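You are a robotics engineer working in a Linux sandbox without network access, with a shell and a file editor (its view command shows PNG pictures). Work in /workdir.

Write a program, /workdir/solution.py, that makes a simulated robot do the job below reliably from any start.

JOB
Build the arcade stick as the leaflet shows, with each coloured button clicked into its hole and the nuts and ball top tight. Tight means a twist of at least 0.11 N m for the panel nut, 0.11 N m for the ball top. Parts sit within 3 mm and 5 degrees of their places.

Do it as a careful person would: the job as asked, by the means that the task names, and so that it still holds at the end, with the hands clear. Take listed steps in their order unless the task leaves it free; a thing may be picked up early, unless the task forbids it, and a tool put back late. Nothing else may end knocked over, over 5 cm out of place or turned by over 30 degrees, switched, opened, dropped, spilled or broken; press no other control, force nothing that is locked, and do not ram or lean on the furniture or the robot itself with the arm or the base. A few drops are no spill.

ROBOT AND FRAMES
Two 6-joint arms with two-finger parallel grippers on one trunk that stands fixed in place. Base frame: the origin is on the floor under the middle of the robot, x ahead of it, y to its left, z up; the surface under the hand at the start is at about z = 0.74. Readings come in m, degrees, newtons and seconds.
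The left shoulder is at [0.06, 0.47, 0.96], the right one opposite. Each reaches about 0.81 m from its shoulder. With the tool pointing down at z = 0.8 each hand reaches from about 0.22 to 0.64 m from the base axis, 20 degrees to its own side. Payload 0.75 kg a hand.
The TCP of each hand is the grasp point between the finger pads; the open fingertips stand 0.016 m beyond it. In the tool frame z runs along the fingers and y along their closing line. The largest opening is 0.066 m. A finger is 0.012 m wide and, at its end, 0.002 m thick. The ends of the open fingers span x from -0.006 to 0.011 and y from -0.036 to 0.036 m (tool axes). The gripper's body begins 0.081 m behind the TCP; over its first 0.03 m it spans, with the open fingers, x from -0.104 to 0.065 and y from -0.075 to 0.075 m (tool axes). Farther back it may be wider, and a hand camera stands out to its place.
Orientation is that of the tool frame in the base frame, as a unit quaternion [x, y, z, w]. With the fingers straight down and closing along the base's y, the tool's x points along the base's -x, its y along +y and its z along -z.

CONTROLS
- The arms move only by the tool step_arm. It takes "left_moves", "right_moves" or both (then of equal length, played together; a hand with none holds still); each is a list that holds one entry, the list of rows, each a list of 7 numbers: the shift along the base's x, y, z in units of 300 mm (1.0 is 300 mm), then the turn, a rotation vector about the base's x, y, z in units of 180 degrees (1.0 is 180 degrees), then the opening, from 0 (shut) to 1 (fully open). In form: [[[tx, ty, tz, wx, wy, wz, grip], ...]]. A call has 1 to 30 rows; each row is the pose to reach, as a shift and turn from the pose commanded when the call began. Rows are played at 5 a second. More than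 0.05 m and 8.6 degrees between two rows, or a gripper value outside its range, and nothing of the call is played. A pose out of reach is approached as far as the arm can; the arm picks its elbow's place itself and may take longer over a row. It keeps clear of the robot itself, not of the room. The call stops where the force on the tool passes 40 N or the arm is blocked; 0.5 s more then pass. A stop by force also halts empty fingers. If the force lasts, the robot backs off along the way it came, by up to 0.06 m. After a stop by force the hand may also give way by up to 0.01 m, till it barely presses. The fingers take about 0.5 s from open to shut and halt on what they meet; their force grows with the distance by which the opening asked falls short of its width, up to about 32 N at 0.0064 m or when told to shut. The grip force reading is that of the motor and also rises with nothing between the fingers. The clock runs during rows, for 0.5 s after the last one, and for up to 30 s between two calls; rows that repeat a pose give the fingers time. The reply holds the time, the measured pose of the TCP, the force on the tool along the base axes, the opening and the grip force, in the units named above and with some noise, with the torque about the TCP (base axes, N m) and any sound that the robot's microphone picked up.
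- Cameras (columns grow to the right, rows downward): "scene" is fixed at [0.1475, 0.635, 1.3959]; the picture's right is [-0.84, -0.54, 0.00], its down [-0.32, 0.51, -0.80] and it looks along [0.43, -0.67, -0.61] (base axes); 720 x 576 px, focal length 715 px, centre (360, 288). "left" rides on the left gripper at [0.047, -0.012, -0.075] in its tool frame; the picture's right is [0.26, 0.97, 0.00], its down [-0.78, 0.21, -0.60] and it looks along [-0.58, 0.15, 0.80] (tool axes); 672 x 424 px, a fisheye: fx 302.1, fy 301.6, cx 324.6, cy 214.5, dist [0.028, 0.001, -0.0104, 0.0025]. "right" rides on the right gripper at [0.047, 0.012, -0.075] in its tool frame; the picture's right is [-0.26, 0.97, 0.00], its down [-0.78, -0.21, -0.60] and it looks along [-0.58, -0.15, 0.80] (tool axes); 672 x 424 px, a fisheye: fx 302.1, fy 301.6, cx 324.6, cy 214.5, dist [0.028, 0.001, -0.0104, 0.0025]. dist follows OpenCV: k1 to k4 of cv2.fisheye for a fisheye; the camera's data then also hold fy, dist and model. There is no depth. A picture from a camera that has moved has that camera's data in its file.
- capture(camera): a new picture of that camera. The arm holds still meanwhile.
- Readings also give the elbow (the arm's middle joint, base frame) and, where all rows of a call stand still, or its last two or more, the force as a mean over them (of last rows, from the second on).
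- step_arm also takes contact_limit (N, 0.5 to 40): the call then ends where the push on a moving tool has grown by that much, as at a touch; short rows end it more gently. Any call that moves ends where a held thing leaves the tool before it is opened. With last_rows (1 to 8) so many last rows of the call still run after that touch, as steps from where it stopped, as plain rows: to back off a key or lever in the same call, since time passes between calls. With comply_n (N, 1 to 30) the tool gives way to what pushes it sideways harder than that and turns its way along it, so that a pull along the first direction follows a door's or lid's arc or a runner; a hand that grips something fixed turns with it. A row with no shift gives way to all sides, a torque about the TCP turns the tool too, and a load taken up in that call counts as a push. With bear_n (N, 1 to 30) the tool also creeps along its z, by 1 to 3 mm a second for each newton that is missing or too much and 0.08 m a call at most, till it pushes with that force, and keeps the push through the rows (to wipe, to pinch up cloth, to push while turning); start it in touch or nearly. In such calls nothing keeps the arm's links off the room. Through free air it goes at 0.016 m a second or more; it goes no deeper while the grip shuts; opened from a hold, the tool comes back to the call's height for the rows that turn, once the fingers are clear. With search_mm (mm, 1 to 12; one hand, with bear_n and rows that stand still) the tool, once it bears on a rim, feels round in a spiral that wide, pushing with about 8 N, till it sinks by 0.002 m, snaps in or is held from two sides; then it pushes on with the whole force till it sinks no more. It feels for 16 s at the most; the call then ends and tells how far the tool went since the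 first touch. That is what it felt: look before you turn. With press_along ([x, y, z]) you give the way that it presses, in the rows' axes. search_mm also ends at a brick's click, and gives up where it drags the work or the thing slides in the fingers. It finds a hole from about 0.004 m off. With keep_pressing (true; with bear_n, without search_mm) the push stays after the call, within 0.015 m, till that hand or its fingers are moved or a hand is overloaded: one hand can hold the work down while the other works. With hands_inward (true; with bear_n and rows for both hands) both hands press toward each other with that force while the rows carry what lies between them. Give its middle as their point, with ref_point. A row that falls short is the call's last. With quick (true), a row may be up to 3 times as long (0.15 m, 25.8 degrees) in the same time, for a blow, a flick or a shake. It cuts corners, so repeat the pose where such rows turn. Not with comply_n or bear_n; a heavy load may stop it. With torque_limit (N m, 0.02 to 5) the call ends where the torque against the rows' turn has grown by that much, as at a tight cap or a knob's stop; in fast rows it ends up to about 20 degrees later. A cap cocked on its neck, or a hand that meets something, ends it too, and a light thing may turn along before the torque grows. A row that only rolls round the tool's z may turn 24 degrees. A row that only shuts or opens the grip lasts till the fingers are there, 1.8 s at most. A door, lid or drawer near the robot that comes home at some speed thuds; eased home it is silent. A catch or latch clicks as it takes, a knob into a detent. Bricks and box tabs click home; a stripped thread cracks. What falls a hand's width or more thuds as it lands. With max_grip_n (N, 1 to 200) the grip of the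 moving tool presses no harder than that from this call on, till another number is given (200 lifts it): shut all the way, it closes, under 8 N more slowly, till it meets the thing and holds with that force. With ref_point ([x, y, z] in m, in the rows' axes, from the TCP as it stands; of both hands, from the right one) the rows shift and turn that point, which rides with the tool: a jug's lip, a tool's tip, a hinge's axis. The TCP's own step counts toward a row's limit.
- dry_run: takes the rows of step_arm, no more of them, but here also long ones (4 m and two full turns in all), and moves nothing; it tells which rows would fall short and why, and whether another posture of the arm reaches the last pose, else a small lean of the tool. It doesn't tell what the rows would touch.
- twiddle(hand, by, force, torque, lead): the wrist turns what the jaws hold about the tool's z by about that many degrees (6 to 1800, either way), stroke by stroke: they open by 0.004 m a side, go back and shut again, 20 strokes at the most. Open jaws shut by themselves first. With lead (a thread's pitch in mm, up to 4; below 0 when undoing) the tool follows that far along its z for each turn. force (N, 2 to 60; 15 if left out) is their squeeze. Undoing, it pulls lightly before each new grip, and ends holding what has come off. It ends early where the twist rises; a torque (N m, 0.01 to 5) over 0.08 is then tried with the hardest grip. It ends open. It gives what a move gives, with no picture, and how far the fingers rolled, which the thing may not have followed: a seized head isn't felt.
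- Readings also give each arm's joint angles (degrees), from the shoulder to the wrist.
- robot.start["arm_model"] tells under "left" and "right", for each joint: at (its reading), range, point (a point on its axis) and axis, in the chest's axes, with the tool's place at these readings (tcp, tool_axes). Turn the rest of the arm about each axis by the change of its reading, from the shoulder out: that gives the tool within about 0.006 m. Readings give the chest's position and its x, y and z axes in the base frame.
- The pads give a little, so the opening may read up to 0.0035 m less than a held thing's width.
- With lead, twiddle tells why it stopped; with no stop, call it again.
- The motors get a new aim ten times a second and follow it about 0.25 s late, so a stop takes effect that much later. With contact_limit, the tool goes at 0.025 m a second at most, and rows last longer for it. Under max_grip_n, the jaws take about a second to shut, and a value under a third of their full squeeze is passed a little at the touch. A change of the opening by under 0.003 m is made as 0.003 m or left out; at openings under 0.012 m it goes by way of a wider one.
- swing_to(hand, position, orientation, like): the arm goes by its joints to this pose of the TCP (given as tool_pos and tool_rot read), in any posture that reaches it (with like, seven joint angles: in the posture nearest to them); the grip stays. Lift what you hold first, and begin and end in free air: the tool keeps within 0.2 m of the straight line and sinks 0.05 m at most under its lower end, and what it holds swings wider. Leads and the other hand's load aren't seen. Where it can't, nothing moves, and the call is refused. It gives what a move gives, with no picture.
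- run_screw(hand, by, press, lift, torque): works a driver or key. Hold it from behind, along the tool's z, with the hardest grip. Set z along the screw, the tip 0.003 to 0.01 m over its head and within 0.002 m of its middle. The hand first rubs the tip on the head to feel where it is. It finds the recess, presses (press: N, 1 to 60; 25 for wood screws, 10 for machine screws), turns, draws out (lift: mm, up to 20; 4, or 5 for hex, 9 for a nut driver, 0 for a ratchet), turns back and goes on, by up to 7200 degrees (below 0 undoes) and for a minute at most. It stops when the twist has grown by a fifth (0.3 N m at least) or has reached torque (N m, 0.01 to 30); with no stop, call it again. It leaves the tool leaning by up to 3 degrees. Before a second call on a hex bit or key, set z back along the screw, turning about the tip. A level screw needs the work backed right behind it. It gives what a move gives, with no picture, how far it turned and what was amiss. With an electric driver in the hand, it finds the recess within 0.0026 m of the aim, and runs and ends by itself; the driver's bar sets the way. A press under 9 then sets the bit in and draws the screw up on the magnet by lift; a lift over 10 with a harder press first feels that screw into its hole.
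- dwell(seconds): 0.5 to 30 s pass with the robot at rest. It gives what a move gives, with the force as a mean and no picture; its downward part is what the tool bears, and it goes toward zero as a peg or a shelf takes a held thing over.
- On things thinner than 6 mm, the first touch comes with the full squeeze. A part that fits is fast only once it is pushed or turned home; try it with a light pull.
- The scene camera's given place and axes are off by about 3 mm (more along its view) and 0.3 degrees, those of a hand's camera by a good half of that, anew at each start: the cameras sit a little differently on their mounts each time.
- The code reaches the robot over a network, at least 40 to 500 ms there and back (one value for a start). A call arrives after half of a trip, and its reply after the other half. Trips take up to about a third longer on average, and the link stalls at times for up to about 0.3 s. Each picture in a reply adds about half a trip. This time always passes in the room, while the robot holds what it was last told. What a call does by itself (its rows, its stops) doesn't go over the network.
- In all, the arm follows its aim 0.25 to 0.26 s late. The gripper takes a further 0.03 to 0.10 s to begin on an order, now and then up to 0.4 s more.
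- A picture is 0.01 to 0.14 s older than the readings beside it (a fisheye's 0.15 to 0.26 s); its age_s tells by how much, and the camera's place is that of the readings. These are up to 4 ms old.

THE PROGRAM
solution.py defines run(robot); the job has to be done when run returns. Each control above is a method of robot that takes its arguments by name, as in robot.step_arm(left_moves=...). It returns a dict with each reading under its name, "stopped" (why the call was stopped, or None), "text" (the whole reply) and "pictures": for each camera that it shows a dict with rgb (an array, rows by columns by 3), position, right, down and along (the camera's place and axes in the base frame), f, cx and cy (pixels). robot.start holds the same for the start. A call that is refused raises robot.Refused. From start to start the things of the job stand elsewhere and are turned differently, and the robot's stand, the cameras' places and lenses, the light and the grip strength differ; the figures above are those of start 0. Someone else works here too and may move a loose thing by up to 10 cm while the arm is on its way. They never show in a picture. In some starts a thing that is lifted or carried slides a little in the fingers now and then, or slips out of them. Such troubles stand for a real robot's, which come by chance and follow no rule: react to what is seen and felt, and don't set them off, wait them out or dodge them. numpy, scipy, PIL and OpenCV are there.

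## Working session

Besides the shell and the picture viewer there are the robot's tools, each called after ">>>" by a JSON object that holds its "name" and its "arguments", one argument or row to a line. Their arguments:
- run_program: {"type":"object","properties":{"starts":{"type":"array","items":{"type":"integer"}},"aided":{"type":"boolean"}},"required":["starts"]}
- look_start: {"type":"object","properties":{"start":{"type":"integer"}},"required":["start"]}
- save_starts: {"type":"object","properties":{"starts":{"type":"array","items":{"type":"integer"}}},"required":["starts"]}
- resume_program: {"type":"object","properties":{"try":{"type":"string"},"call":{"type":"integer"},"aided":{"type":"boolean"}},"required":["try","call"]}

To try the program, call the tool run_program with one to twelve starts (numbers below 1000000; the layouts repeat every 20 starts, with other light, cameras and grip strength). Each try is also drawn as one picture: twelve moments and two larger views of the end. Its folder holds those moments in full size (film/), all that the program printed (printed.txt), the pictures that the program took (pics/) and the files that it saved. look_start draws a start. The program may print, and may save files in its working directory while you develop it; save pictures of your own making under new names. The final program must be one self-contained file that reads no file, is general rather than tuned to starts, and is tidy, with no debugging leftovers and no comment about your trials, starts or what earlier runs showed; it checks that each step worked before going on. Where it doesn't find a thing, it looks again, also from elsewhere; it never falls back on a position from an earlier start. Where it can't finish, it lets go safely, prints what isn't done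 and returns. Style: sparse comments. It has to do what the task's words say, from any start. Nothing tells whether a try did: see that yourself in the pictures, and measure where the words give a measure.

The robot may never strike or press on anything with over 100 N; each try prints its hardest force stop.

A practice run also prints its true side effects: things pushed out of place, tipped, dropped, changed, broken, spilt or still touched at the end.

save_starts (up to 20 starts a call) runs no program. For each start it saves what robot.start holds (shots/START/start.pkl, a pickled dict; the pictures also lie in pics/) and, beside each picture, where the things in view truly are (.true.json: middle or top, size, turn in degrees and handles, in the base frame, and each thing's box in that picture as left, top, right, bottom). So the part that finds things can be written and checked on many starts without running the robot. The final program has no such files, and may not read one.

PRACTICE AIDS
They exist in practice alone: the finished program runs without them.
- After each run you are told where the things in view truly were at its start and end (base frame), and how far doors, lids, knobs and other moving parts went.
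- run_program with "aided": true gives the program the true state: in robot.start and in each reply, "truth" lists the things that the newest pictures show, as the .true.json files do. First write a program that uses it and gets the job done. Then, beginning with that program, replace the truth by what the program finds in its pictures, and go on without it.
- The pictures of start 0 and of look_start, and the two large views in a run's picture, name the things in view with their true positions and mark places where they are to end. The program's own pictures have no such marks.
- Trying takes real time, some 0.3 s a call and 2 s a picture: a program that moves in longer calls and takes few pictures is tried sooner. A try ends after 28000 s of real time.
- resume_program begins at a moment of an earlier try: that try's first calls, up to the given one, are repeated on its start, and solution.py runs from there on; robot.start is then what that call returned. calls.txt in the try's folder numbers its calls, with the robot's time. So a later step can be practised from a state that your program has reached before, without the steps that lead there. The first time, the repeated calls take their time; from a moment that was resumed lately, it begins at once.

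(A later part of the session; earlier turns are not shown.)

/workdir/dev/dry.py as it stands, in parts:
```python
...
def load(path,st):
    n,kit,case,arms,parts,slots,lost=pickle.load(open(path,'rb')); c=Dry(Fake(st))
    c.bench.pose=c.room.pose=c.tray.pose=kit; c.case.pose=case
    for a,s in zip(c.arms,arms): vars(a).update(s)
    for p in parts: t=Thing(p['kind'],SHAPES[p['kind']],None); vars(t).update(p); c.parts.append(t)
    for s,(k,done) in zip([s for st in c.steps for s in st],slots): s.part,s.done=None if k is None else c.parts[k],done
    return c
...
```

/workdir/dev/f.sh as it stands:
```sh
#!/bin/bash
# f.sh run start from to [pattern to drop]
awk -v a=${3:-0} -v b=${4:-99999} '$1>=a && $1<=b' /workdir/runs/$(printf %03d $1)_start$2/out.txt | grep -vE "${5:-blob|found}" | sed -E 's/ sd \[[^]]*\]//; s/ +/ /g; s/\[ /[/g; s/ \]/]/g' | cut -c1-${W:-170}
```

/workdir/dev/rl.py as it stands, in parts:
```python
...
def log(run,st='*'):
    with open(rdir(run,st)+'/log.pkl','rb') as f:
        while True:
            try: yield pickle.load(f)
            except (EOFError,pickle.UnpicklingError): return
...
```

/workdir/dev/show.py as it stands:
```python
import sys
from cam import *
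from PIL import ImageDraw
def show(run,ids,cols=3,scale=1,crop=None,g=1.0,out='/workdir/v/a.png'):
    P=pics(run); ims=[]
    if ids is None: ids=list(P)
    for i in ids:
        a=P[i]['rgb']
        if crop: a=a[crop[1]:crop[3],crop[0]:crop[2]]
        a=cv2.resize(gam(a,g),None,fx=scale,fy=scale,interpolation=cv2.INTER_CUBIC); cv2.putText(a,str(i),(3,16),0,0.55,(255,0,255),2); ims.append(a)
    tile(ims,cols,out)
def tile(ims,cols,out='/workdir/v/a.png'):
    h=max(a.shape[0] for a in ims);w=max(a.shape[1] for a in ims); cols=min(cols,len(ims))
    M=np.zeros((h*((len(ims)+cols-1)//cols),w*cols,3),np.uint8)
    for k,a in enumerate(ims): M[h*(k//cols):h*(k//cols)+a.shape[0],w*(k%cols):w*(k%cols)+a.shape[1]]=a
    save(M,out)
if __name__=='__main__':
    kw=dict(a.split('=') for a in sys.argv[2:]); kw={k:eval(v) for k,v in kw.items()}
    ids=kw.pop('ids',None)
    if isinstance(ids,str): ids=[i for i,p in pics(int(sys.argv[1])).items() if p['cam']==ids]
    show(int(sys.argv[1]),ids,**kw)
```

```bash
cd /workdir/dev; ./f.sh 34 7 324 514 | cut -c1-150; 
```

```text
324 look right [-32.15 -64.93 817.59] innov [-0.27 -0.05 -0.02 -0. 0.03 -0.01] n 498 sh 0.69 
324 refit board [0.51 -0.49 0.91 -0.3 -0.65 0.46] n 220 sh 0.55 -> [-47.42 -30.52 764.91]
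324 sits [0.58 -0.52 0.91 -0.3 -0.65 0.46]
324 SLOT panel [0. 0.] clock 757.5 real 474 cpu 94
324 truth [('joystick ', [0.453, 0.059, 0.801], -90.0, 0), ('top panel', [0.415, 0.228, 0.765], 0.0, 0)]
324 PLAN panel [-35.8 237.6 765.2] t0 s0.83 left cost 0.51 lean 20
329 look left [3.96 -2.08 829.55] innov [0.38 0.33 -0.41 -0.14 -0.06 -0.13] n 320 sh 0.82 
332 look left [-32.41 242.89 802.08] BAD
332 refit panel [1.33 0.73 0.68 0.04 0.01 0.04] n 367 sh 0.84 -> [-34.49 238.34 764.4]
333 settle 0 [0.32 -0.12 0.58 0.13 -0.05 -0.2] [0.34 -0.1 0.58]
334 sink [-32.79 243.9 784.1] lag 1.0 [-0.4 -0.1 1.1]
335 sink [-32.71 243.59 778.47] lag 1.2 [1.4 -0.5 2.7]
336 sink [-32.79 244.14 772.34] lag -0.3 [0.6 0.1 2.7]
336 at pick err [-0.52 -0.17 -1.37 -0.19 0.16 -0.02] -0.0013658742524863543
337 shut width 15.2 of 16.8 22.1
339 look left [-32.79 245.28 795.12] BAD
339 refit panel [-0.97 -0.68 0.24 0.15 -0.13 -0.13] n 266 sh 0.77 -> [-36.57 237.35 787.16]
340 >> step_arm stopped in row 4 (left hand): the held thing left the tool; the commanded pose is now the measured one []
340 TROUBLE the left hand did not get through: stopped in row 4 (left hand): the held thing left the tool; the commanded pose is now the measured one
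346 scene [0.45 0.16 0. -0. 0. -0.03] 0.6424217740139947
346 SLOT panel [0. 0.] clock 803.5 real 498 cpu 95
346 truth [('joystick ', [0.453, 0.059, 0.801], -90.0, 0), ('top panel', [0.417, 0.234, 0.765], 1.0, 0)]
349 look left [-181.77 334.84 915.54] innov [0.13 -0.28 0.24 -0.03 0.13 0.13] n 220 sh 0.64 
352 look left [-103.83 258.82 906.96] innov [0.06 0.57 0.37 -0.18 0.04 0.08] n 203 sh 0.62 
355 look left [-34.18 330.8 915.26] innov [-1.17 -0.59 -0.84 0.19 0.3 0.08] n 88 sh 0.64 
358 look left [-92.53 354.05 895.83] innov [-2.34 -1.43 -2.99 0.38 0.95 -0.26] n 75 sh 0.81 
361 look left [26.63 203.82 915.11] innov [-0.33 0.75 -1.1 -0.49 -0.25 -0.07] n 295 sh 0.73 
361 odd 28 69.56404355328237
364 look left [-26.61 238.1 896.39] innov [0.25 0.56 0.76 -0.05 0.16 -0.15] n 227 sh 0.55 
367 scene [0.43 0.18 0. -0. 0. -0.06] 0.6362783367363098
367 PLAN panel [-33.9 243.9 765.1] t0 s0.84 left cost 0.54 lean 20
370 look left [4.95 -2.67 827.66] innov [-0.08 0.08 -0.09 -0.03 0.01 -0.08] n 308 sh 0.82 
373 look left [-32.6 250.49 801.76] BAD
373 refit panel [0.78 1.08 0.65 0.03 0.08 0.1] n 357 sh 0.85 -> [-33.15 244.98 764.22]
374 settle 0 [-0.7 0.06 0.01 -0.13 0.1 -0.11] [-0.72 0.04 0.01]
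375 sink [-30.32 250.49 783.26] lag -0.3 [1.3 -1.7 2.]
376 sink [-30.44 250.96 776.85] lag -0.6 [-0.4 0. 1.8]
377 sink [-30.52 251.03 774.21] lag 0.2 [0.5 0. 1.7]
378 sink [-31.04 251.26 773.33] lag 0.3 [0.9 -1.2 1.3]
378 at pick err [-0. 0.26 -0.19 0.14 -0.2 -0.03] -0.00019064430040038882
379 shut width 15.0 of 16.8 22.2
381 look left [-30.91 250.86 794.82] BAD
381 refit panel [-0.84 -0.87 0.08 0.06 -0.26 -0.35] n 265 sh 0.76 -> [-34.4 243.18 786.02]
384 look left [5.59 -0.67 869.63] BAD
384 refit panel [-0.15 0.13 0.1 -0.07 0.01 0.15] n 265 sh 0.78 -> [-2.26 3.12 861.02]
385 settle 0 [-1.22 -1.37 2.11 -0.18 -0.16 -0.03] [-1.19 -1.4 2.08]
386 settle 1 [0.47 0.04 1.1 -0.11 -0.08 -0.22] [0.49 0.05 1.08]
387 sink [6.8 -3.59 855.5] lag -0.1 [1. -0.8 0.]
388 sink [6.96 -4.13 843.46] lag -0.1 [0.7 -1.2 -0.7]
389 sink [6.95 -4.2 832.33] lag 0.6 [0.8 -1.4 -0.8]
390 sink [7.11 -4.19 831.62] lag 0.8 [1.1 -1.1 -0.6]
391 settle 0 [0.03 -1.43 4.04 -0.32 -0.36 -0.16] [0.1 -1.46 3.97]
392 settle 1 [0.44 0.08 -0.28 0.03 0.01 0.02] [0.44 0.08 -0.28]
393 look left [7.31 -3.82 827.01] innov [0.29 -0.08 0.24 -0.12 -0.01 0.09] n 22 sh 0.51 BAD
393 refit panel [0.13 -0.04 -0.09 -0.11 -0.18 -0.02] n 256 sh 0.82 -> [-0.3 -0.13 818.2]
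393 seat 0 off 0.40 [-0.3 -0.13 18.2 -0.15 -0.18 -0.03]
394 sink [6.84 -3.49 823.88] lag -0.1 [0.5 -1.2 -0.7]
395 sink [6.91 -3.97 820.39] lag -0.6 [-0.1 0.4 -0.2]
396 sink [7. -3.87 817.48] lag -0.4 [1.8 -1.2 -0.1]
397 sink [7.2 -4.09 814.98] lag 0.1 [0.4 -0.7 -0.6]
398 sink [7.21 -4.41 811.97] lag 0.1 [0.1 -2.3 0.3]
399 sink [7.17 -4.1 809.86] lag 1.0 [0.9 -2.1 0.8]
400 sink [7.1 -4.13 809.56] lag 2.6 [-1.2 3.5 2.1]
401 sink [7.2 -3.94 808.85] lag 3.2 [-2.4 3.5 6.]
404 look left [6.54 -4.23 845.25] innov [0.17 -0.07 -0.01 0.04 -0.03 0.1] n 48 sh 0.64 BAD
404 refit panel [-0.44 -0.54 0.18 -0.04 0.14 0.08] n 353 sh 0.78 -> [-0.44 -0.55 800.18]
404 sits [-0.44 -0.54 0.18 -0.04 0.14 0.08]
404 SLOT nut [-64. -104.] clock 904.6 real 564 cpu 100
404 truth [('joystick ', [0.453, 0.059, 0.801], -90.0, 0), ('top panel', [0.45, -0.011, 0.801], -90.0, 0)]
404 PLAN nut [-117. -96. 757.2] t0 s0.60 right cost 0.03 lean 0
409 look right [-115.11 -93.6 796.54] innov [1.2 1.34 -0.17 0.04 0.02 0.19] n 253 sh 0.71 
409 refit nut [0.18 0.7 -0.1 -0. 0.04 -0.] n 48 sh 0.74 -> [-116.83 -95.32 751.19]
410 settle 0 [1.05 -0.24 0.39 0.19 -0.18 0.03] [1.09 -0.2 0.38]
411 settle 1 [0.63 2.1 0.06 0.18 -0.36 -0.09] [0.7 2.14 0.04]
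412 settle 2 [-0.5 -1.5 -0.5 -0.18 -0.09 -0.16] [-0.48 -1.53 -0.5]
413 sink [-114.3 -92.94 779.45] lag -0.5 [0.6 0.7 1.3]
414 sink [-113.25 -93.02 773.87] lag -0.0 [0.9 -0.4 2.4]
415 sink [-113.34 -93.43 772.53] lag -0.2 [-1. 0.6 2.2]
415 at pick err [0.88 0.38 -0.16 0.1 0.16 0.07] -0.00016150709628803828
416 shut width 20.9 of 22.0 22.0
418 look right [-111.95 -92.92 796.51] innov [0.32 -0.7 -0.7 0.08 -0.11 -0.04] n 194 sh 0.69 
418 refit nut [0.06 -0.09 0.42 -0.5 0.72 0.] n 39 sh 0.69 -> [-115.52 -95.8 775.74]
421 look right [-63.93 -100.78 845.41] innov [0.37 0.49 0.05 0.04 0.15 0.23] n 291 sh 0.63 
421 refit nut [0.06 -0.13 -0.29 -0.88 -0.13 0.02] n 39 sh 0.81 -> [-64.23 -103.97 824.45]
422 settle 0 [-0.11 -0.66 0.88 -0.07 0.03 -0.05] [-0.13 -0.69 0.88]
423 settle 1 [0.92 -0.02 -1.35 0.23 -0.01 -0.16] [0.91 0.07 -1.36]
424 settle 2 [0.13 -0.15 0.69 0.07 0.26 -0.15] [0.03 -0.13 0.68]
425 look right [-63.61 -100.57 834.33] innov [0.24 -0.13 -0.06 -0.06 0.34 0.08] n 275 sh 0.58 
425 refit nut [0.03 0.03 -0.06 -0.13 -0.06 0.] n 38 sh 0.86 -> [-63.95 -103.93 813.07]
425 seat 0 off 0.09 [0.05 0.07 10.07 -0.24 -0.27 0.17]
426 sink [-63.44 -100.83 832.03] lag 0.4 [0.9 0.4 1.9]
427 sink [-63.31 -101.02 831.11] lag 1.9 [-0.7 -0.3 6.1]
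428 sink [-63.22 -101.04 831.13] lag 4.1 [-2.1 -2.8 11.9]
428 rests [0.37 -0.35 7.05 -0.27 -0.26 0.19]
429 turned 7 [-0.21 -0.25 -0.14 -0.26 0.15 -0.05] [1.1 2. 0.8]
430 pull [-1.21 1.07 1.35] [1. 1.8 -9.2]
431 pull [-0.94 1.59 3.89] [2.5 2.9 -10.1]
432 blocked [-2.85 0.64 9.97 -0.46 0.56 0.17]
433 settle 0 [2.09 -0.2 1.23 0.28 -0.54 -0.16] [2.28 -0.1 1.21]
434 settle 1 [-0.7 -0.03 -0.79 0.02 -0.04 0.02] [-0.69 -0.03 -0.79]
435 settle 2 [0.21 1.06 -0.99 -0. 0.12 0.05] [0.17 1.06 -0.99]
436 settle 3 [1.77 0.73 1.19 0.13 -0.37 -0.15] [1.9 0.78 1.18]
437 settle 4 [-1.34 0.08 -0.27 0.03 -0.15 -0.02] [-1.28 0.09 -0.27]
438 settle 5 [-0.43 -0.85 -0.1 -0.12 0.1 0.16] [-0.46 -0.9 -0.09]
439 settle 6 [-1.45 0.56 -0.6 -0.07 0.11 -0.08] [-1.5 0.54 -0.6]
440 settle 7 [0.79 -0.77 -0.85 -0.28 0.28 -0.06] [0.68 -0.87 -0.83]
441 look right [-64.28 -100.02 835.94] innov [1.47 -0.88 -0.27 -0.03 0.14 0.43] n 277 sh 0.60 
441 refit nut [-0.18 -0.1 -2.67 -5.27 0.96 0.01] n 36 sh 0.90 -> [-64.12 -104.27 812.01]
441 seat 1 off 0.29 [-0.12 -0.27 9.01 -4.99 0.67 0.24]
442 sink [-63.55 -100.94 834.45] lag 1.2 [-0.9 -1.3 9.1]
443 sink [-63.44 -100.84 834.37] lag 3.4 [-2.9 -2.1 12.4]
443 rests [-0.12 -0.61 7.62 -5.03 0.71 0.29]
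444 turned 7 [-0.92 0.45 -0.1 -0.01 0.01 -0.04] [-0.9 -0.9 -3.7]
445 pull [-1.24 0.78 1.24] [2.4 3.3 -9.]
446 pull [-1.55 0.31 2.45] [4.7 5.5 -10.3]
450 look right [-63.69 -101.13 872.31] innov [1.89 -0.91 0.25 -0.03 -0.11 0.26] n 321 sh 0.71 
450 refit nut [-0.25 0.29 1.58 0.08 0.18 0.] n 44 sh 0.89 -> [-64.27 -103.7 810.28]
450 sits [-0.27 0.3 7.28 0.15 0.13 50.]
450 sweep right 37 0.0
453 look right [-62.52 -106.23 854.33] innov [1.46 -0.33 0.15 -0.25 -0.07 0.15] n 278 sh 0.79 
458 stroke 0.50 [0.45 -0.28 0.11] [-0.23 0.45 -0.61 0.58 0.31 -0.39] [4.56 3.77 -0.43] -0.02 0
462 stroke 1.00 [-0.45 0.27 0.2] [-1.13 1.41 -0.81 0.44 0.46 -0.04] [3.86 4.56 0.09] 0.00 0
466 stroke 1.50 [-0.05 -0.57 -0.09] [-0.2 0.67 -0.54 0.49 0.5 -0.04] [4.53 3.67 -0.05] 0.04 0
470 stroke 2.00 [-0.29 0.05 0.19] [-0.84 1.35 -0.93 0.65 0.26 -0.17] [5.56 5.7 -0.09] -0.02 0
474 stroke 2.50 [0.34 -0.05 -0.06] [-0.24 0.67 -0.81 0.47 0.32 -0.5] [4.76 4.26 0.15] -0.11 0
478 stroke 3.00 [0.14 0.22 0.07] [-0.36 1.06 -0.58 0.42 0.35 -0.33] [4.24 4.39 -0.12] -0.04 0
482 stroke 3.50 [-0.68 -0.02 -0.37] [-0.61 1.26 -0.38 0.73 0.27 -0.16] [5.33 5.8 0.19] 0.06 0
486 stroke 4.00 [0.24 -0.73 -0.29] [0.29 0.25 -0.22 0.68 0.17 -0.2] [6.61 6.73 -0.26] -0.00 0
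490 stroke 4.50 [0.2 -0.01 0.11] [-0.22 0.86 -0.48 0.7 0.2 -0.34] [6.76 6.76 -0.15] -0.04 0
494 stroke 5.00 [-0.18 0.18 0.51] [-0.42 1.23 -0.92 0.72 0.27 -0.18] [6.99 7.51 0.15] 0.01 0
498 stroke 5.50 [0.33 -0.03 0.82] [-0.34 1.13 -1.04 0.53 0.37 -0.14] [7.65 7.41 0.2] -0.00 0
502 stroke 6.00 [0.11 0.69 0.36] [-0.91 1.46 -0.49 0.57 0.43 0.28] [3.65 4.31 -0.3] 0.13 1
507 look right [-82.22 -108.41 867.74] innov [0.92 -1.03 0.73 -0.18 0.32 0.21] n 412 sh 0.65 
511 look right [-79.89 -108.67 868.7] innov [1.18 -0.41 0.89 -0.04 -0.05 0.22] n 112 sh 0.94 
514 look right [-57.38 -123.27 867.94] innov [0.91 -0.33 -0.15 0.03 0.07 0.17] n 485 sh 0.67 
514 refit nut [0.24 0.06 1.09 0.57 0.04 0.] n 124 sh 0.57 -> [-63.77 -103.88 804.09]
514 sits [0.23 0.12 1.09 0.57 0.04 0.]
514 SLOT nut [64. -104.] clock 1265.4 real 897 cpu 106
514 truth [('joystick ', [0.452, 0.06, 0.801], -91.0, 0), ('top panel', [0.448, -0.009, 0.801], -91.0, 0), ('panel nut', [0.384, -0.113, 0.809], -80.0
514 PLAN nut [-103.1 -146. 756.7] t0 s0.65 right cost 0.18 lean 10
```

```bash
cd /workdir/dev; ./f.sh 34 7 1408 1530 | cut -c1-150; 
```

```text
1408 look right [-6.16 64.01 862.52] innov [0.25 0.02 0.31 0.18 -0.17 0.01] n 112 sh 0.79 
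1408 refit washer [-0.87 -0.66 1.02 1.2 -1.15 -0.] n 61 sh 0.87 -> [-3.6 67.9 804.02]
1408 sits [-0.86 -0.64 1.02 1.79 -0.12 -79.99]
1408 SLOT ball [2. 70.] clock 3380.9 real 2524 cpu 162
1408 truth [('joystick ', [0.447, 0.059, 0.801], -88.0, 0), ('top panel', [0.446, -0.011, 0.801], -88.0, 0), ('shaft sle', [0.447, 0.059, 0.82], 117.0
1413 look left [-22.73 70.8 881.99] innov [-0.15 -0.01 0.11 0.06 -0.03 -0.] n 85 sh 0.96 
1416 look left [-11.53 77.82 885.42] innov [0.4 -0.42 -0.06 0.16 0.14 -0.07] n 119 sh 0.96 
1420 look left [1. 88.14 881.77] innov [-0.17 0.46 0.07 -0.01 -0.11 -0.03] n 153 sh 0.72 
1420 refit joystick [0. -0.1 0.18 0.01 -0. -0.] n 36 sh 0.38 -> [-3.03 67.89 756.73]
1420 shaft [-2.75 68.44 842.73] [0. 0.01 1.]
1423 look left [-183.49 336.13 915.04] innov [-0.42 1.09 -0.36 -0. -0.03 -0.03] n 204 sh 0.79 
1426 look left [-104.89 258.91 906.77] innov [-1.31 -0.05 -1.47 -0.19 -0.16 0.08] n 180 sh 0.70 
1429 look left [-34. 332.17 915.04] innov [0.65 0.99 0.39 -0.05 -0.17 -0.31] n 86 sh 0.85 
1432 look left [-93.16 354.12 894.75] innov [-0.25 0.04 -0.35 -0.08 0.09 0.04] n 73 sh 0.93 
1435 look left [26.69 205.44 915.77] innov [0.3 0.43 -0.19 -0.03 0.06 -0.08] n 226 sh 0.79 
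1438 look left [-26.87 239.66 894.94] innov [1.02 -0.52 -0.49 0.04 0.14 0.12] n 235 sh 0.78 
1441 scene [0.18 0.13 0. 0. -0. 0.03] 0.7016592180876705
1444 look left [-104.39 258.49 906.52] innov [-0.94 0.2 -0.28 -0.18 -0.21 0.04] n 180 sh 0.72 
1447 look left [-238.99 126.6 909.32] innov [0.01 0.25 -3.17 -0.29 -0.3 -0.24] n 316 sh 0.70 
1450 look left [-236.08 28.37 910.63] innov [0.01 0.71 -0.34 -0.16 -0.06 0.02] n 336 sh 0.60 
1453 look left [-207.99 12.64 877.91] innov [-0.8 0.51 1.04 0.04 0.09 0.27] n 316 sh 0.64 
1458 look right [-235.51 -40.74 890.14] innov [0.24 -1.69 0.22 0.01 0.14 0.05] n 309 sh 0.63 
1461 look right [-227.97 -37.47 917.66] innov [-0.71 0.08 1.53 -0.23 0.27 -0.03] n 364 sh 0.72 
1464 look right [-226.56 -130.14 897.45] innov [-1.96 -0.45 0.6 -0.16 -0.02 0.32] n 349 sh 0.75 
1467 look right [-198.63 -174.53 919.45] innov [-0.6 -0.56 1.05 -0.16 0.11 -0.13] n 407 sh 0.63 
1470 look right [-87.81 -128.31 916.87] innov [-0.38 0.57 0.26 -0.15 -0.01 -0.12] n 415 sh 0.70 
1473 look right [-88.93 -254.1 916.07] innov [-1.21 0.09 0.63 -0.23 -0.13 -0.19] n 282 sh 0.57 
1476 look right [-141.06 -319.18 891.81] innov [-1.71 -1.21 0.23 -0.17 -0.29 -0.06] n 367 sh 0.67 
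1479 look right [-197.57 -323.57 920.34] innov [-0.55 -1.01 -2.04 0.09 -0.25 0.03] n 287 sh 0.67 
1482 look right [-215.3 -356.15 898.78] innov [-0.6 -1.44 0.27 -0. -0. 0.04] n 104 sh 0.82 
1485 look right [-88.51 -382.33 917.87] innov [2.38 0.12 -2.06 -0.02 0.03 0.09] n 137 sh 0.83 
1488 look right [-91.53 -406.1 897.52] innov [-0.5 -1.22 -0.65 0.2 -0.08 0.17] n 211 sh 0.70 
1491 look right [39.84 -371.41 914.88] innov [0.1 -1.72 0.84 0.24 0.02 0.04] n 106 sh 0.79 
1494 look right [25.52 -231.22 915.71] innov [0.07 0.9 0.26 -0.35 0.06 -0.12] n 284 sh 0.63 
1497 look right [-72.95 -247.29 888.2] innov [-0.02 -0.36 0.72 -0. 0.14 -0.01] n 288 sh 0.53 
1500 scene [0.18 0.14 0. 0. -0. 0.02] 0.7039162713097
1500 PLAN ball [-215.4 -467.6 749.] t0 s0.66 right cost 1.28 lean 30
1503 look right [-213.17 -475.84 800.75] innov [-0.7 -0.45 -0.96 0.12 0.01 0.14] n 73 sh 0.71 
1503 refit ball [-3.19 12.34 0.16 0. 0. 0.] n 47 sh 0.43 -> [-218.61 -455.28 733.69]
1504 TROUBLE the right hand did not get through: out of reach
1508 scene [0.18 0.14 0. 0. -0. 0.02] 0.70156763206102
1508 SLOT ball [2. 70.] clock 3581.0 real 2617 cpu 174
1508 truth [('joystick ', [0.447, 0.059, 0.801], -88.0, 0), ('top panel', [0.446, -0.011, 0.801], -88.0, 0), ('shaft sle', [0.447, 0.059, 0.82], 117.0
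1511 look left [-24.91 71.04 882.36] innov [-0.14 0.01 0.12 0.12 -0.03 0.] n 85 sh 0.95 
1514 look left [-12.1 75.94 885.66] innov [0.54 -0.49 0.41 0.08 0.08 -0.06] n 120 sh 0.97 
1518 look left [2.93 88.8 883.72] innov [-0.18 -0.24 0.19 -0.06 -0.17 0.09] n 140 sh 0.71 
1518 refit joystick [0.15 -0.03 0.14 0. 0.02 -0.] n 34 sh 0.38 -> [-2.89 67.86 756.87]
1518 shaft [-2.58 68.4 842.87] [0. 0.01 1.]
1518 PLAN ball [-218.6 -455.3 749.2] t0 s0.43 right cost 1.32 lean 30
1523 look right [-213.69 -447.27 800.06] BAD
1523 refit ball [-1.99 -13.86 0.19 -0. 0. -0.] n 46 sh 0.40 -> [-220.57 -469.15 733.88]
1524 settle 0 [-4.94 -3.04 -0.39 -0.33 0.92 -0.27] [-5.15 -3.1 -0.37]
1525 TROUBLE the right hand did not get through: out of reach
1529 scene [0.18 0.16 0. 0. -0. 0.02] 0.7043386918047121
1529 SLOT ball [2. 70.] clock 3633.4 real 2637 cpu 175
1529 truth [('joystick ', [0.447, 0.059, 0.801], -88.0, 0), ('top panel', [0.446, -0.011, 0.801], -88.0, 0), ('shaft sle', [0.447, 0.059, 0.82], 117.0
```

```bash
cd /workdir/runs/034_start7; ls; ls film | head -20; grep -E "found|gone" out.txt | cut -c1-120; grep -i "ball" out.txt | grep -v SLOT | head -20 | cut -c1-200
```

```text
calls.txt
ck_1034.pkl
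ck_1072.pkl
ck_1106.pkl
ck_1232.pkl
ck_1272.pkl
ck_1310.pkl
ck_1373.pkl
ck_1408.pkl
ck_1508.pkl
ck_1529.pkl
ck_1547.pkl
ck_1565.pkl
ck_1583.pkl
ck_1601.pkl
ck_1619.pkl
ck_250.pkl
ck_294.pkl
ck_324.pkl
ck_346.pkl
ck_404.pkl
ck_514.pkl
ck_626.pkl
ck_725.pkl
ck_860.pkl
ck_897.pkl
ck_944.pkl
ck_991.pkl
film
film.png
log.pkl
out.txt
pics
printed.txt
solution.py
00_0s.png
01_108s.png
02_220s.png
03_614s.png
04_980s.png
05_1498s.png
06_2056s.png
07_2820s.png
08_3389s.png
09_3634s.png
10_3773s.png
11_3912s.png
111 found board [-149.6   89.8  765.7] t0 s0.66
111 found panel [-35.8 237.6 765.2] t0 s0.83
111 found washer [-167.4 -165.1  761.2] t0 s0.72
111 found blue button [-135.6 -230.1  764.9] t0 s0.62
111 found red button [  -3.5 -361.   753.5] t0 s0.62
111 found blue button [ -72.5 -344.2  755.5] t9 s0.58
111 found nut [-103.1 -146.   756.7] t0 s0.65
111 found nut [-117.   -96.   757.2] t0 s0.60
111 found yellow button [  10.8 -236.5  766.4] t0 s0.71
111 found red button [ -41.  -236.4  765.1] t0 s0.68
111 found nut [-134.4 -300.4  756.5] t0 s0.61
111 found yellow button [  10.8 -182.4  766.3] t0 s0.70
111 found white button [ -41.3 -182.4  766.5] t0 s0.67
111 found sleeve [ -70.2 -139.3  767.2] t0 s0.54
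111 found white button [  62.8 -236.5  766. ] t0 s0.65
121 found joystick [-190.5  -66.7  793.3] t0 s0.59
143 found nut [  47.7 -338.2  752.6] t42 s0.52
367 found panel [-33.9 243.9 765.1] t0 s0.84
1500 found ball [-215.4 -467.6  749. ] t0 s0.66
1500 found ball [-215.4 -467.6  749. ] t0 s0.66
1500 PLAN ball [-215.4 -467.6  749. ] t0 s0.66 right cost 1.28 lean 30
1503   refit ball [-3.19 12.34  0.16  0.    0.    0.  ] n 47 sh 0.43 sd [0.16 0.45 0.3  0.3  0.3  2.  ] -> [-218.61 -455.28  733.69]
1518 PLAN ball [-218.6 -455.3  749.2] t0 s0.43 right cost 1.32 lean 30
1523   refit ball [ -1.99 -13.86   0.19  -0.     0.    -0.  ] n 46 sh 0.40 sd [0.25 0.44 0.3  0.3  0.3  2.  ] -> [-220.57 -469.15  733.88]
1539 PLAN ball [-220.6 -469.1  749.4] t0 s0.40 right cost 1.39 lean 30
1557 PLAN ball [-220.6 -469.1  749.4] t0 s0.40 right cost 1.42 lean 30
1575 PLAN ball [-220.6 -469.1  749.4] t0 s0.40 right cost 1.44 lean 30
1593 PLAN ball [-220.6 -469.1  749.4] t0 s0.40 right cost 1.44 lean 30
1611 PLAN ball [-220.6 -469.1  749.4] t0 s0.40 right cost 1.46 lean 30
1629 PLAN ball [-220.6 -469.1  749.4] t0 s0.40 right cost 1.48 lean 30
1637 END ['ball'] clock 3911.3 real 2759 cpu 183
```

View /workdir/runs/034_start7/film.png

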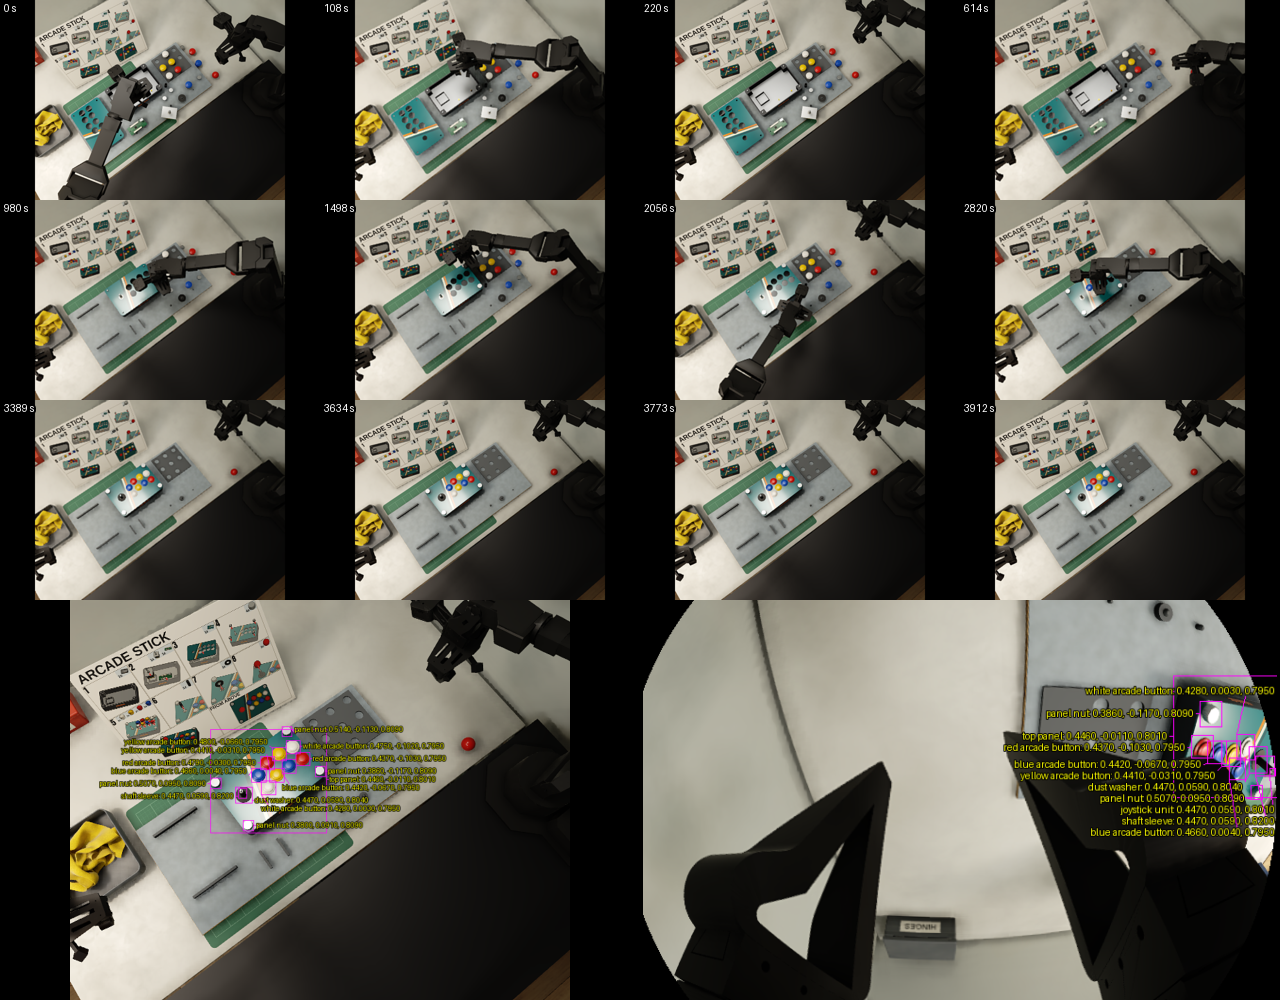

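```bash
cd /workdir/dev; cat rl.py; python3 - <<'E'
import json,glob
for s in range(20):
    f=glob.glob(f'/workdir/shots/{s}/pics/*scene.true.json') or glob.glob(f'/workdir/shots/{s}/*scene*.true.json')
    if not f: print(s,'none'); continue
    t=json.load(open(f[0])); t=t if isinstance(t,list) else t.get('things',t)
    print(s,[(x['name'],x.get('centre') or x.get('middle'),x.get('tilt')) for x in t if 'ball' in x['name'] or 'case' in x['name']])
E
```

```text
from lib import *
import pickle,glob
from show import tile,gam,save
np.set_printoptions(precision=2,suppress=True,linewidth=220)
def rdir(run,st='*'): return sorted(glob.glob(f'/workdir/runs/{run:03d}_start{st}'))[0]
def log(run,st='*'):
    with open(rdir(run,st)+'/log.pkl','rb') as f:
        while True:
            try: yield pickle.load(f)
            except (EOFError,pickle.UnpicklingError): return
def mkview(d):
    v=View(dict(rgb=d['rgb'],f=d['focal'][0],fy=d['focal'][1],cx=d['centre'][0],cy=d['centre'][1],dist=d['dist'],model='fisheye' if d['dist'] is not None else None),d['pose'])
    v.free=np.unpackbits(d['free'])[:v.free.size].reshape(v.free.shape).astype(bool); v.tool=d['tool']; v.width=d['width']; return v
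def entries(run,st='*',tag=None): return [(t,n,kw) for t,n,kw in log(run,st) if t!='call' and (tag is None or t==tag)]
def mmdeg(d): return np.r_[d[:3]*1e3,d[3:]/DEG]
def zoom(v,X,half,px=320,g=.6,things=(),others=(),up=EZ):
    X=np.array(X,float); d=unit(X-v.eye); ex=unit(np.cross(d,up)); ey=np.cross(d,ex); s=2*half/px; o=X-ex*half-ey*half
    G=o+np.arange(px)[None,:,None]*ex*s+np.arange(px)[:,None,None]*ey*s
    a=gam(cv2.remap(v.rgb,v.project(G).astype(np.float32),None,cv2.INTER_CUBIC),g)
    if things:
        P=seen_edges(v,things,others)[0]; r=P-v.eye; Q=v.eye+r*(((X-v.eye)@d)/(r@d))[:,None]-o
        for u in np.c_[Q@ex,Q@ey]/s:
            if np.abs(u).max()<3000: cv2.circle(a,tuple(np.round(u*16).astype(int)),18,(255,0,255),-1,cv2.LINE_AA,4)
    return a
def overlay(v,things=(),others=(),scale=1,g=.7,mask=False):
    a=cv2.resize(gam(v.rgb,g),None,fx=scale,fy=scale,interpolation=cv2.INTER_CUBIC)
    if mask:
        m=cv2.resize(v.free.astype(np.uint8),a.shape[1::-1]); a[cv2.morphologyEx(m,cv2.MORPH_GRADIENT,np.ones((2,2),np.uint8))>0]=(0,255,0)
    if things:
        for u in v.project(seen_edges(v,things,others)[0]): cv2.circle(a,tuple(np.round(((u+.5)*scale-.5)*16).astype(int)),14,(255,0,255),-1,cv2.LINE_AA,4)
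    return a
def label(a,s): cv2.putText(a,str(s),(3,14),0,0.5,(255,0,255),1); return a
class Fake:
    def __init__(s,st): s.start=pickle.load(open(f'/workdir/shots/{st%20}/start.pkl','rb'))
0 []
1 []
2 []
3 []
4 []
5 []
6 []
7 []
8 []
9 []
10 []
11 []
12 []
13 []
14 []
15 []
16 []
17 []
18 []
19 []
```

```bash
cd /workdir/dev; cat > t70.py <<'E'
from rl import *
import sys
run,st,name=int(sys.argv[1]),sys.argv[2],sys.argv[3]
last=None
for t,n,kw in log(run,st):
    tr = kw.get('truth') if t=='truth' else kw['reply'].get('truth') if t=='call' else None
    if tr:
        c=[(x['name'],x['centre'],x['yaw'],x['tilt']) for x in tr if name in x['name']]
        if c and c!=last: print(n,c); last=c
E
python3 t70.py 34 7 ball; sed -n 1,356p /workdir/runs/034_start7/out.txt | grep -E "blob" | grep -E "red|bal" | cut -c1-150 | head -40
```

```text
111 blob [   0. -356.  752.] red but:0.62/63/t0 bal:0.54/29/t0
111 blob [-177. -371.  752.] red but:0.38/10/t6 bal:0.55/28/t0
111 blob [ -39. -227.  767.] red but:0.68/79/t1 bal:0.56/35/t0
111 blob [-204. -332.  752.] white bal:0.18/-19/t0
111 blob [   0. -203.  767.] black nut:0.36/4/t1 bal:0.34/3/t0
111 blob [-177. -371.  752.] red joy:0.18/-114/t2
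121 blob [-177. -371.  752.] red bal:0.55/28/t0
121 blob [-204. -332.  752.] white bal:0.18/-19/t0
121 blob [-177. -371.  752.] red bal:0.55/28/t0
143 blob [ -24. -353.  752.] white bal:0.21/-15/t0
143 blob [ -60. -254.  767.] white bal:0.46/14/t0
240 blob [-168. -374.  752.] red bal:0.45/16/t0
240 blob [ -27. -356.  752.] white bal:0.22/-13/t0
240 blob [ -60. -257.  767.] black bal:0.31/-2/t0
240 blob [-231. -473.  752.] white bal:0.42/13/t0
240 blob [-216. -458.  752.] red bal:0.42/13/t0
240 blob [-168. -374.  752.] red bal:0.45/16/t0
```

```bash
cd /workdir/dev; python3 - <<'E'
from rl import *
for t,n,kw in log(34,'7'):
    if t=='truth': print([(x['name'],x['centre'],x['tilt']) for x in kw['truth']]); print(kw['truth'][0]); break
names=set()
for t,n,kw in log(34,'7'):
    if t=='call' and kw['reply'].get('truth'): names|={x['name'] for x in kw['reply']['truth']}
print(names)
E
./f.sh 34 7 111 250 | cut -c1-130 | head -70
```

```text
[('encoder board', [0.3, 0.08, 0.766], 0), ('joystick unit', [0.259, -0.077, 0.794], 0), ('top panel', [0.415, 0.228, 0.765], 0), ('shaft sleeve', [0.38, -0.149, 0.768], 0), ('dust washer', [0.283, -0.175, 0.761], 0), ('panel nut', [0.347, -0.156, 0.756], 0), ('panel nut', [0.498, -0.347, 0.752], 39), ('panel nut', [0.333, -0.106, 0.756], 0), ('panel nut', [0.316, -0.31, 0.756], 0), ('blue arcade button', [0.377, -0.353, 0.757], 10), ('red arcade button', [0.409, -0.246, 0.765], 0), ('yellow arcade button', [0.461, -0.246, 0.765], 0), ('white arcade button', [0.513, -0.246, 0.765], 0), ('white arcade button', [0.409, -0.192, 0.765], 0), ('yellow arcade button', [0.461, -0.192, 0.765], 0), ('blue arcade button', [0.315, -0.24, 0.765], 0)]
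{'name': 'encoder board', 'centre': [0.3, 0.08, 0.766], 'size': [0.09, 0.04, 0.012], 'yaw': -90.0, 'tilt': 0, 'foot_top_z': [0.76, 0.772]}
{'top panel', 'dust washer', 'shaft sleeve', 'red arcade button', 'encoder board', 'blue arcade button', 'yellow arcade button', 'panel nut', 'joystick unit', 'white arcade button'}
111 scene [0.09 0.03 0.01 -0. -0.01 -0.05] 0.6404805127976716
114 look right [-245.34 -104.58 901.76] innov [-0.68 0.81 0.06 -0.11 0.04 -0.08] n 521 sh 0.60 
118 look right [-188.28 -65.27 920.36] innov [0.14 0.96 0.14 -0.01 0.07 -0.26] n 126 sh 0.69 
121 look right [-169.49 -130.44 902.92] innov [0.11 -0.42 0.23 -0.14 -0.03 0.05] n 403 sh 0.71 
125 look right [-206.24 -362.56 832.24] innov [-1.06 -1.29 0.04 -0.05 0.01 0.05] n 63 sh 0.93 
129 look right [-176.29 -375.56 840.88] innov [0.36 -0.47 -0.31 -0.02 -0.09 0.2] n 99 sh 0.63 
132 look right [-182.52 -415.42 831.34] innov [-0.71 -0.96 -0.68 0.32 0.06 0.05] n 224 sh 0.65 
136 look right [11.99 -320.31 832.43] innov [-0.66 0.61 0.72 0.05 0.08 0.1] n 149 sh 0.79 
140 look right [40.03 -335.42 841.87] innov [-0.69 0.03 -0.72 0.18 -0.08 0.01] n 354 sh 0.73 
143 look right [29.11 -373.36 832.56] innov [-0.97 -2.36 2.04 -0.05 0.17 0.15] n 187 sh 0.73 
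148 look left [-96.74 267.38 847.23] innov [0.23 0.29 0.32 0.07 -0.14 0.21] n 70 sh 0.67 
151 look left [-61.87 277.87 856.7] innov [0.04 -0.04 -0.04 0.05 0.01 -0.] n 139 sh 0.96 
155 look left [-65.44 314.66 846.46] innov [0.14 1.51 0.13 -0.02 -0.09 0.13] n 309 sh 0.70 
160 look right [45.14 -85.94 879.65] innov [-0.16 0.48 0.1 -0.01 -0.07 0.1] n 433 sh 0.89 
163 look right [73.45 -94.31 887.85] innov [-0.76 -0.1 0.4 -0.01 -0.12 -0.1] n 747 sh 0.73 
167 look right [82.43 -125.48 878.42] innov [-0.12 0.13 -0.19 -0.02 -0.14 -0.03] n 470 sh 0.81 
172 look left [-83.15 273.55 846.84] innov [-0.77 0.33 1.38 0.2 -0.07 0.1] n 75 sh 0.67 
175 look left [-47.9 284.78 856.3] innov [0.01 0.01 0. -0.01 0.02 -0.05] n 134 sh 0.94 
179 look left [-55.21 323.67 845.77] innov [-0.33 -0.09 -0.25 -0.05 -0. -0.03] n 310 sh 0.68 
184 look right [-199.85 -488.76 917.61] innov [0.07 -0.22 -0.11 -0.06 -0.04 0.06] n 45 sh 0.90 
187 look right [-244.72 -451.99 895.83] BAD
190 look right [-61.42 -485.98 915.43] innov [0.55 -0.4 0.32 0. -0.13 0.03] n 49 sh 0.92 
193 look right [-126.45 -481.43 897.91] innov [-0.24 -0.29 0.01 -0.04 -0.03 0.15] n 49 sh 0.91 
196 look right [78.25 -486.63 916.18] innov [0.03 0.05 0.03 0. 0.08 0.04] n 57 sh 0.85 
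199 look right [14.54 -482.64 897.62] innov [-0.01 0.03 0.49 0.04 -0.01 0.02] n 50 sh 0.90 
202 look right [-40.07 -65.89 915.27] innov [0.41 0.74 0.33 -0.03 -0.02 0.01] n 696 sh 0.71 
205 look right [40.07 -74.28 913.33] innov [-0.09 0.26 -0.34 0.04 -0.07 0.01] n 513 sh 0.80 
210 look left [-41.97 67.73 917.19] innov [0.32 -0.65 -0.01 0.04 0.02 0.07] n 653 sh 0.72 
213 look left [38.88 76.78 911.23] innov [-0.29 -0.34 0.09 -0.02 -0.1 -0.13] n 516 sh 0.87 
216 look left [-209.85 209.28 914.62] innov [0.22 -0.2 0.44 0. 0.12 0.03] n 542 sh 0.68 
219 look left [-246.97 261.99 895.69] innov [1.84 -0.8 -0.42 -0.1 -0.04 -0.] n 398 sh 0.65 
222 look left [-184.11 334.4 916.88] innov [0.07 -2.05 -0.45 0.03 0.02 0.1] n 224 sh 0.71 
225 look left [-224.81 386.2 895.28] innov [0.89 -0.34 1.1 -0.02 0.25 0.23] n 227 sh 0.70 
228 look left [-34.61 332.67 915.11] innov [-0.08 -0.37 -0.03 -0.05 0.03 0.5] n 59 sh 0.73 
231 look left [-93.4 356.03 895.79] innov [-0.22 0.23 -0.34 0.04 0.08 -0.02] n 48 sh 0.93 
234 look left [26.45 204.25 914.21] innov [0. 0.02 0.04 -0.03 -0.14 -0.09] n 324 sh 0.88 
237 look left [-26.57 238.74 895.98] innov [-0.55 -0.23 0.05 0.1 -0.13 0.01] n 220 sh 0.72 
240 scene [0.09 0.03 0.01 -0. -0.01 -0.05] 0.6404928254070631
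243 look right [-204.65 -363.2 828.75] innov [-0.77 -0.29 -0.15 -0.04 0.02 0.18] n 58 sh 0.94 
247 look right [-174.94 -375.02 837.2] innov [0.45 0.06 -0.2 0.08 -0.03 0.1] n 98 sh 0.65 
250 look right [-179.25 -415.13 828.38] innov [-0.19 -0.5 -0.15 0.04 0.01 0.14] n 223 sh 0.64 
250 SLOT joystick [2. 70.] clock 626.5 real 381 cpu 91
250 truth [('joystick ', [0.259, -0.077, 0.794], -45.0, 0), ('top panel', [0.415, 0.228, 0.765], 0.0, 0)]
250 PLAN joystick [-190.5 -66.7 793.3] t0 s0.59 left cost 0.22 lean 10
```

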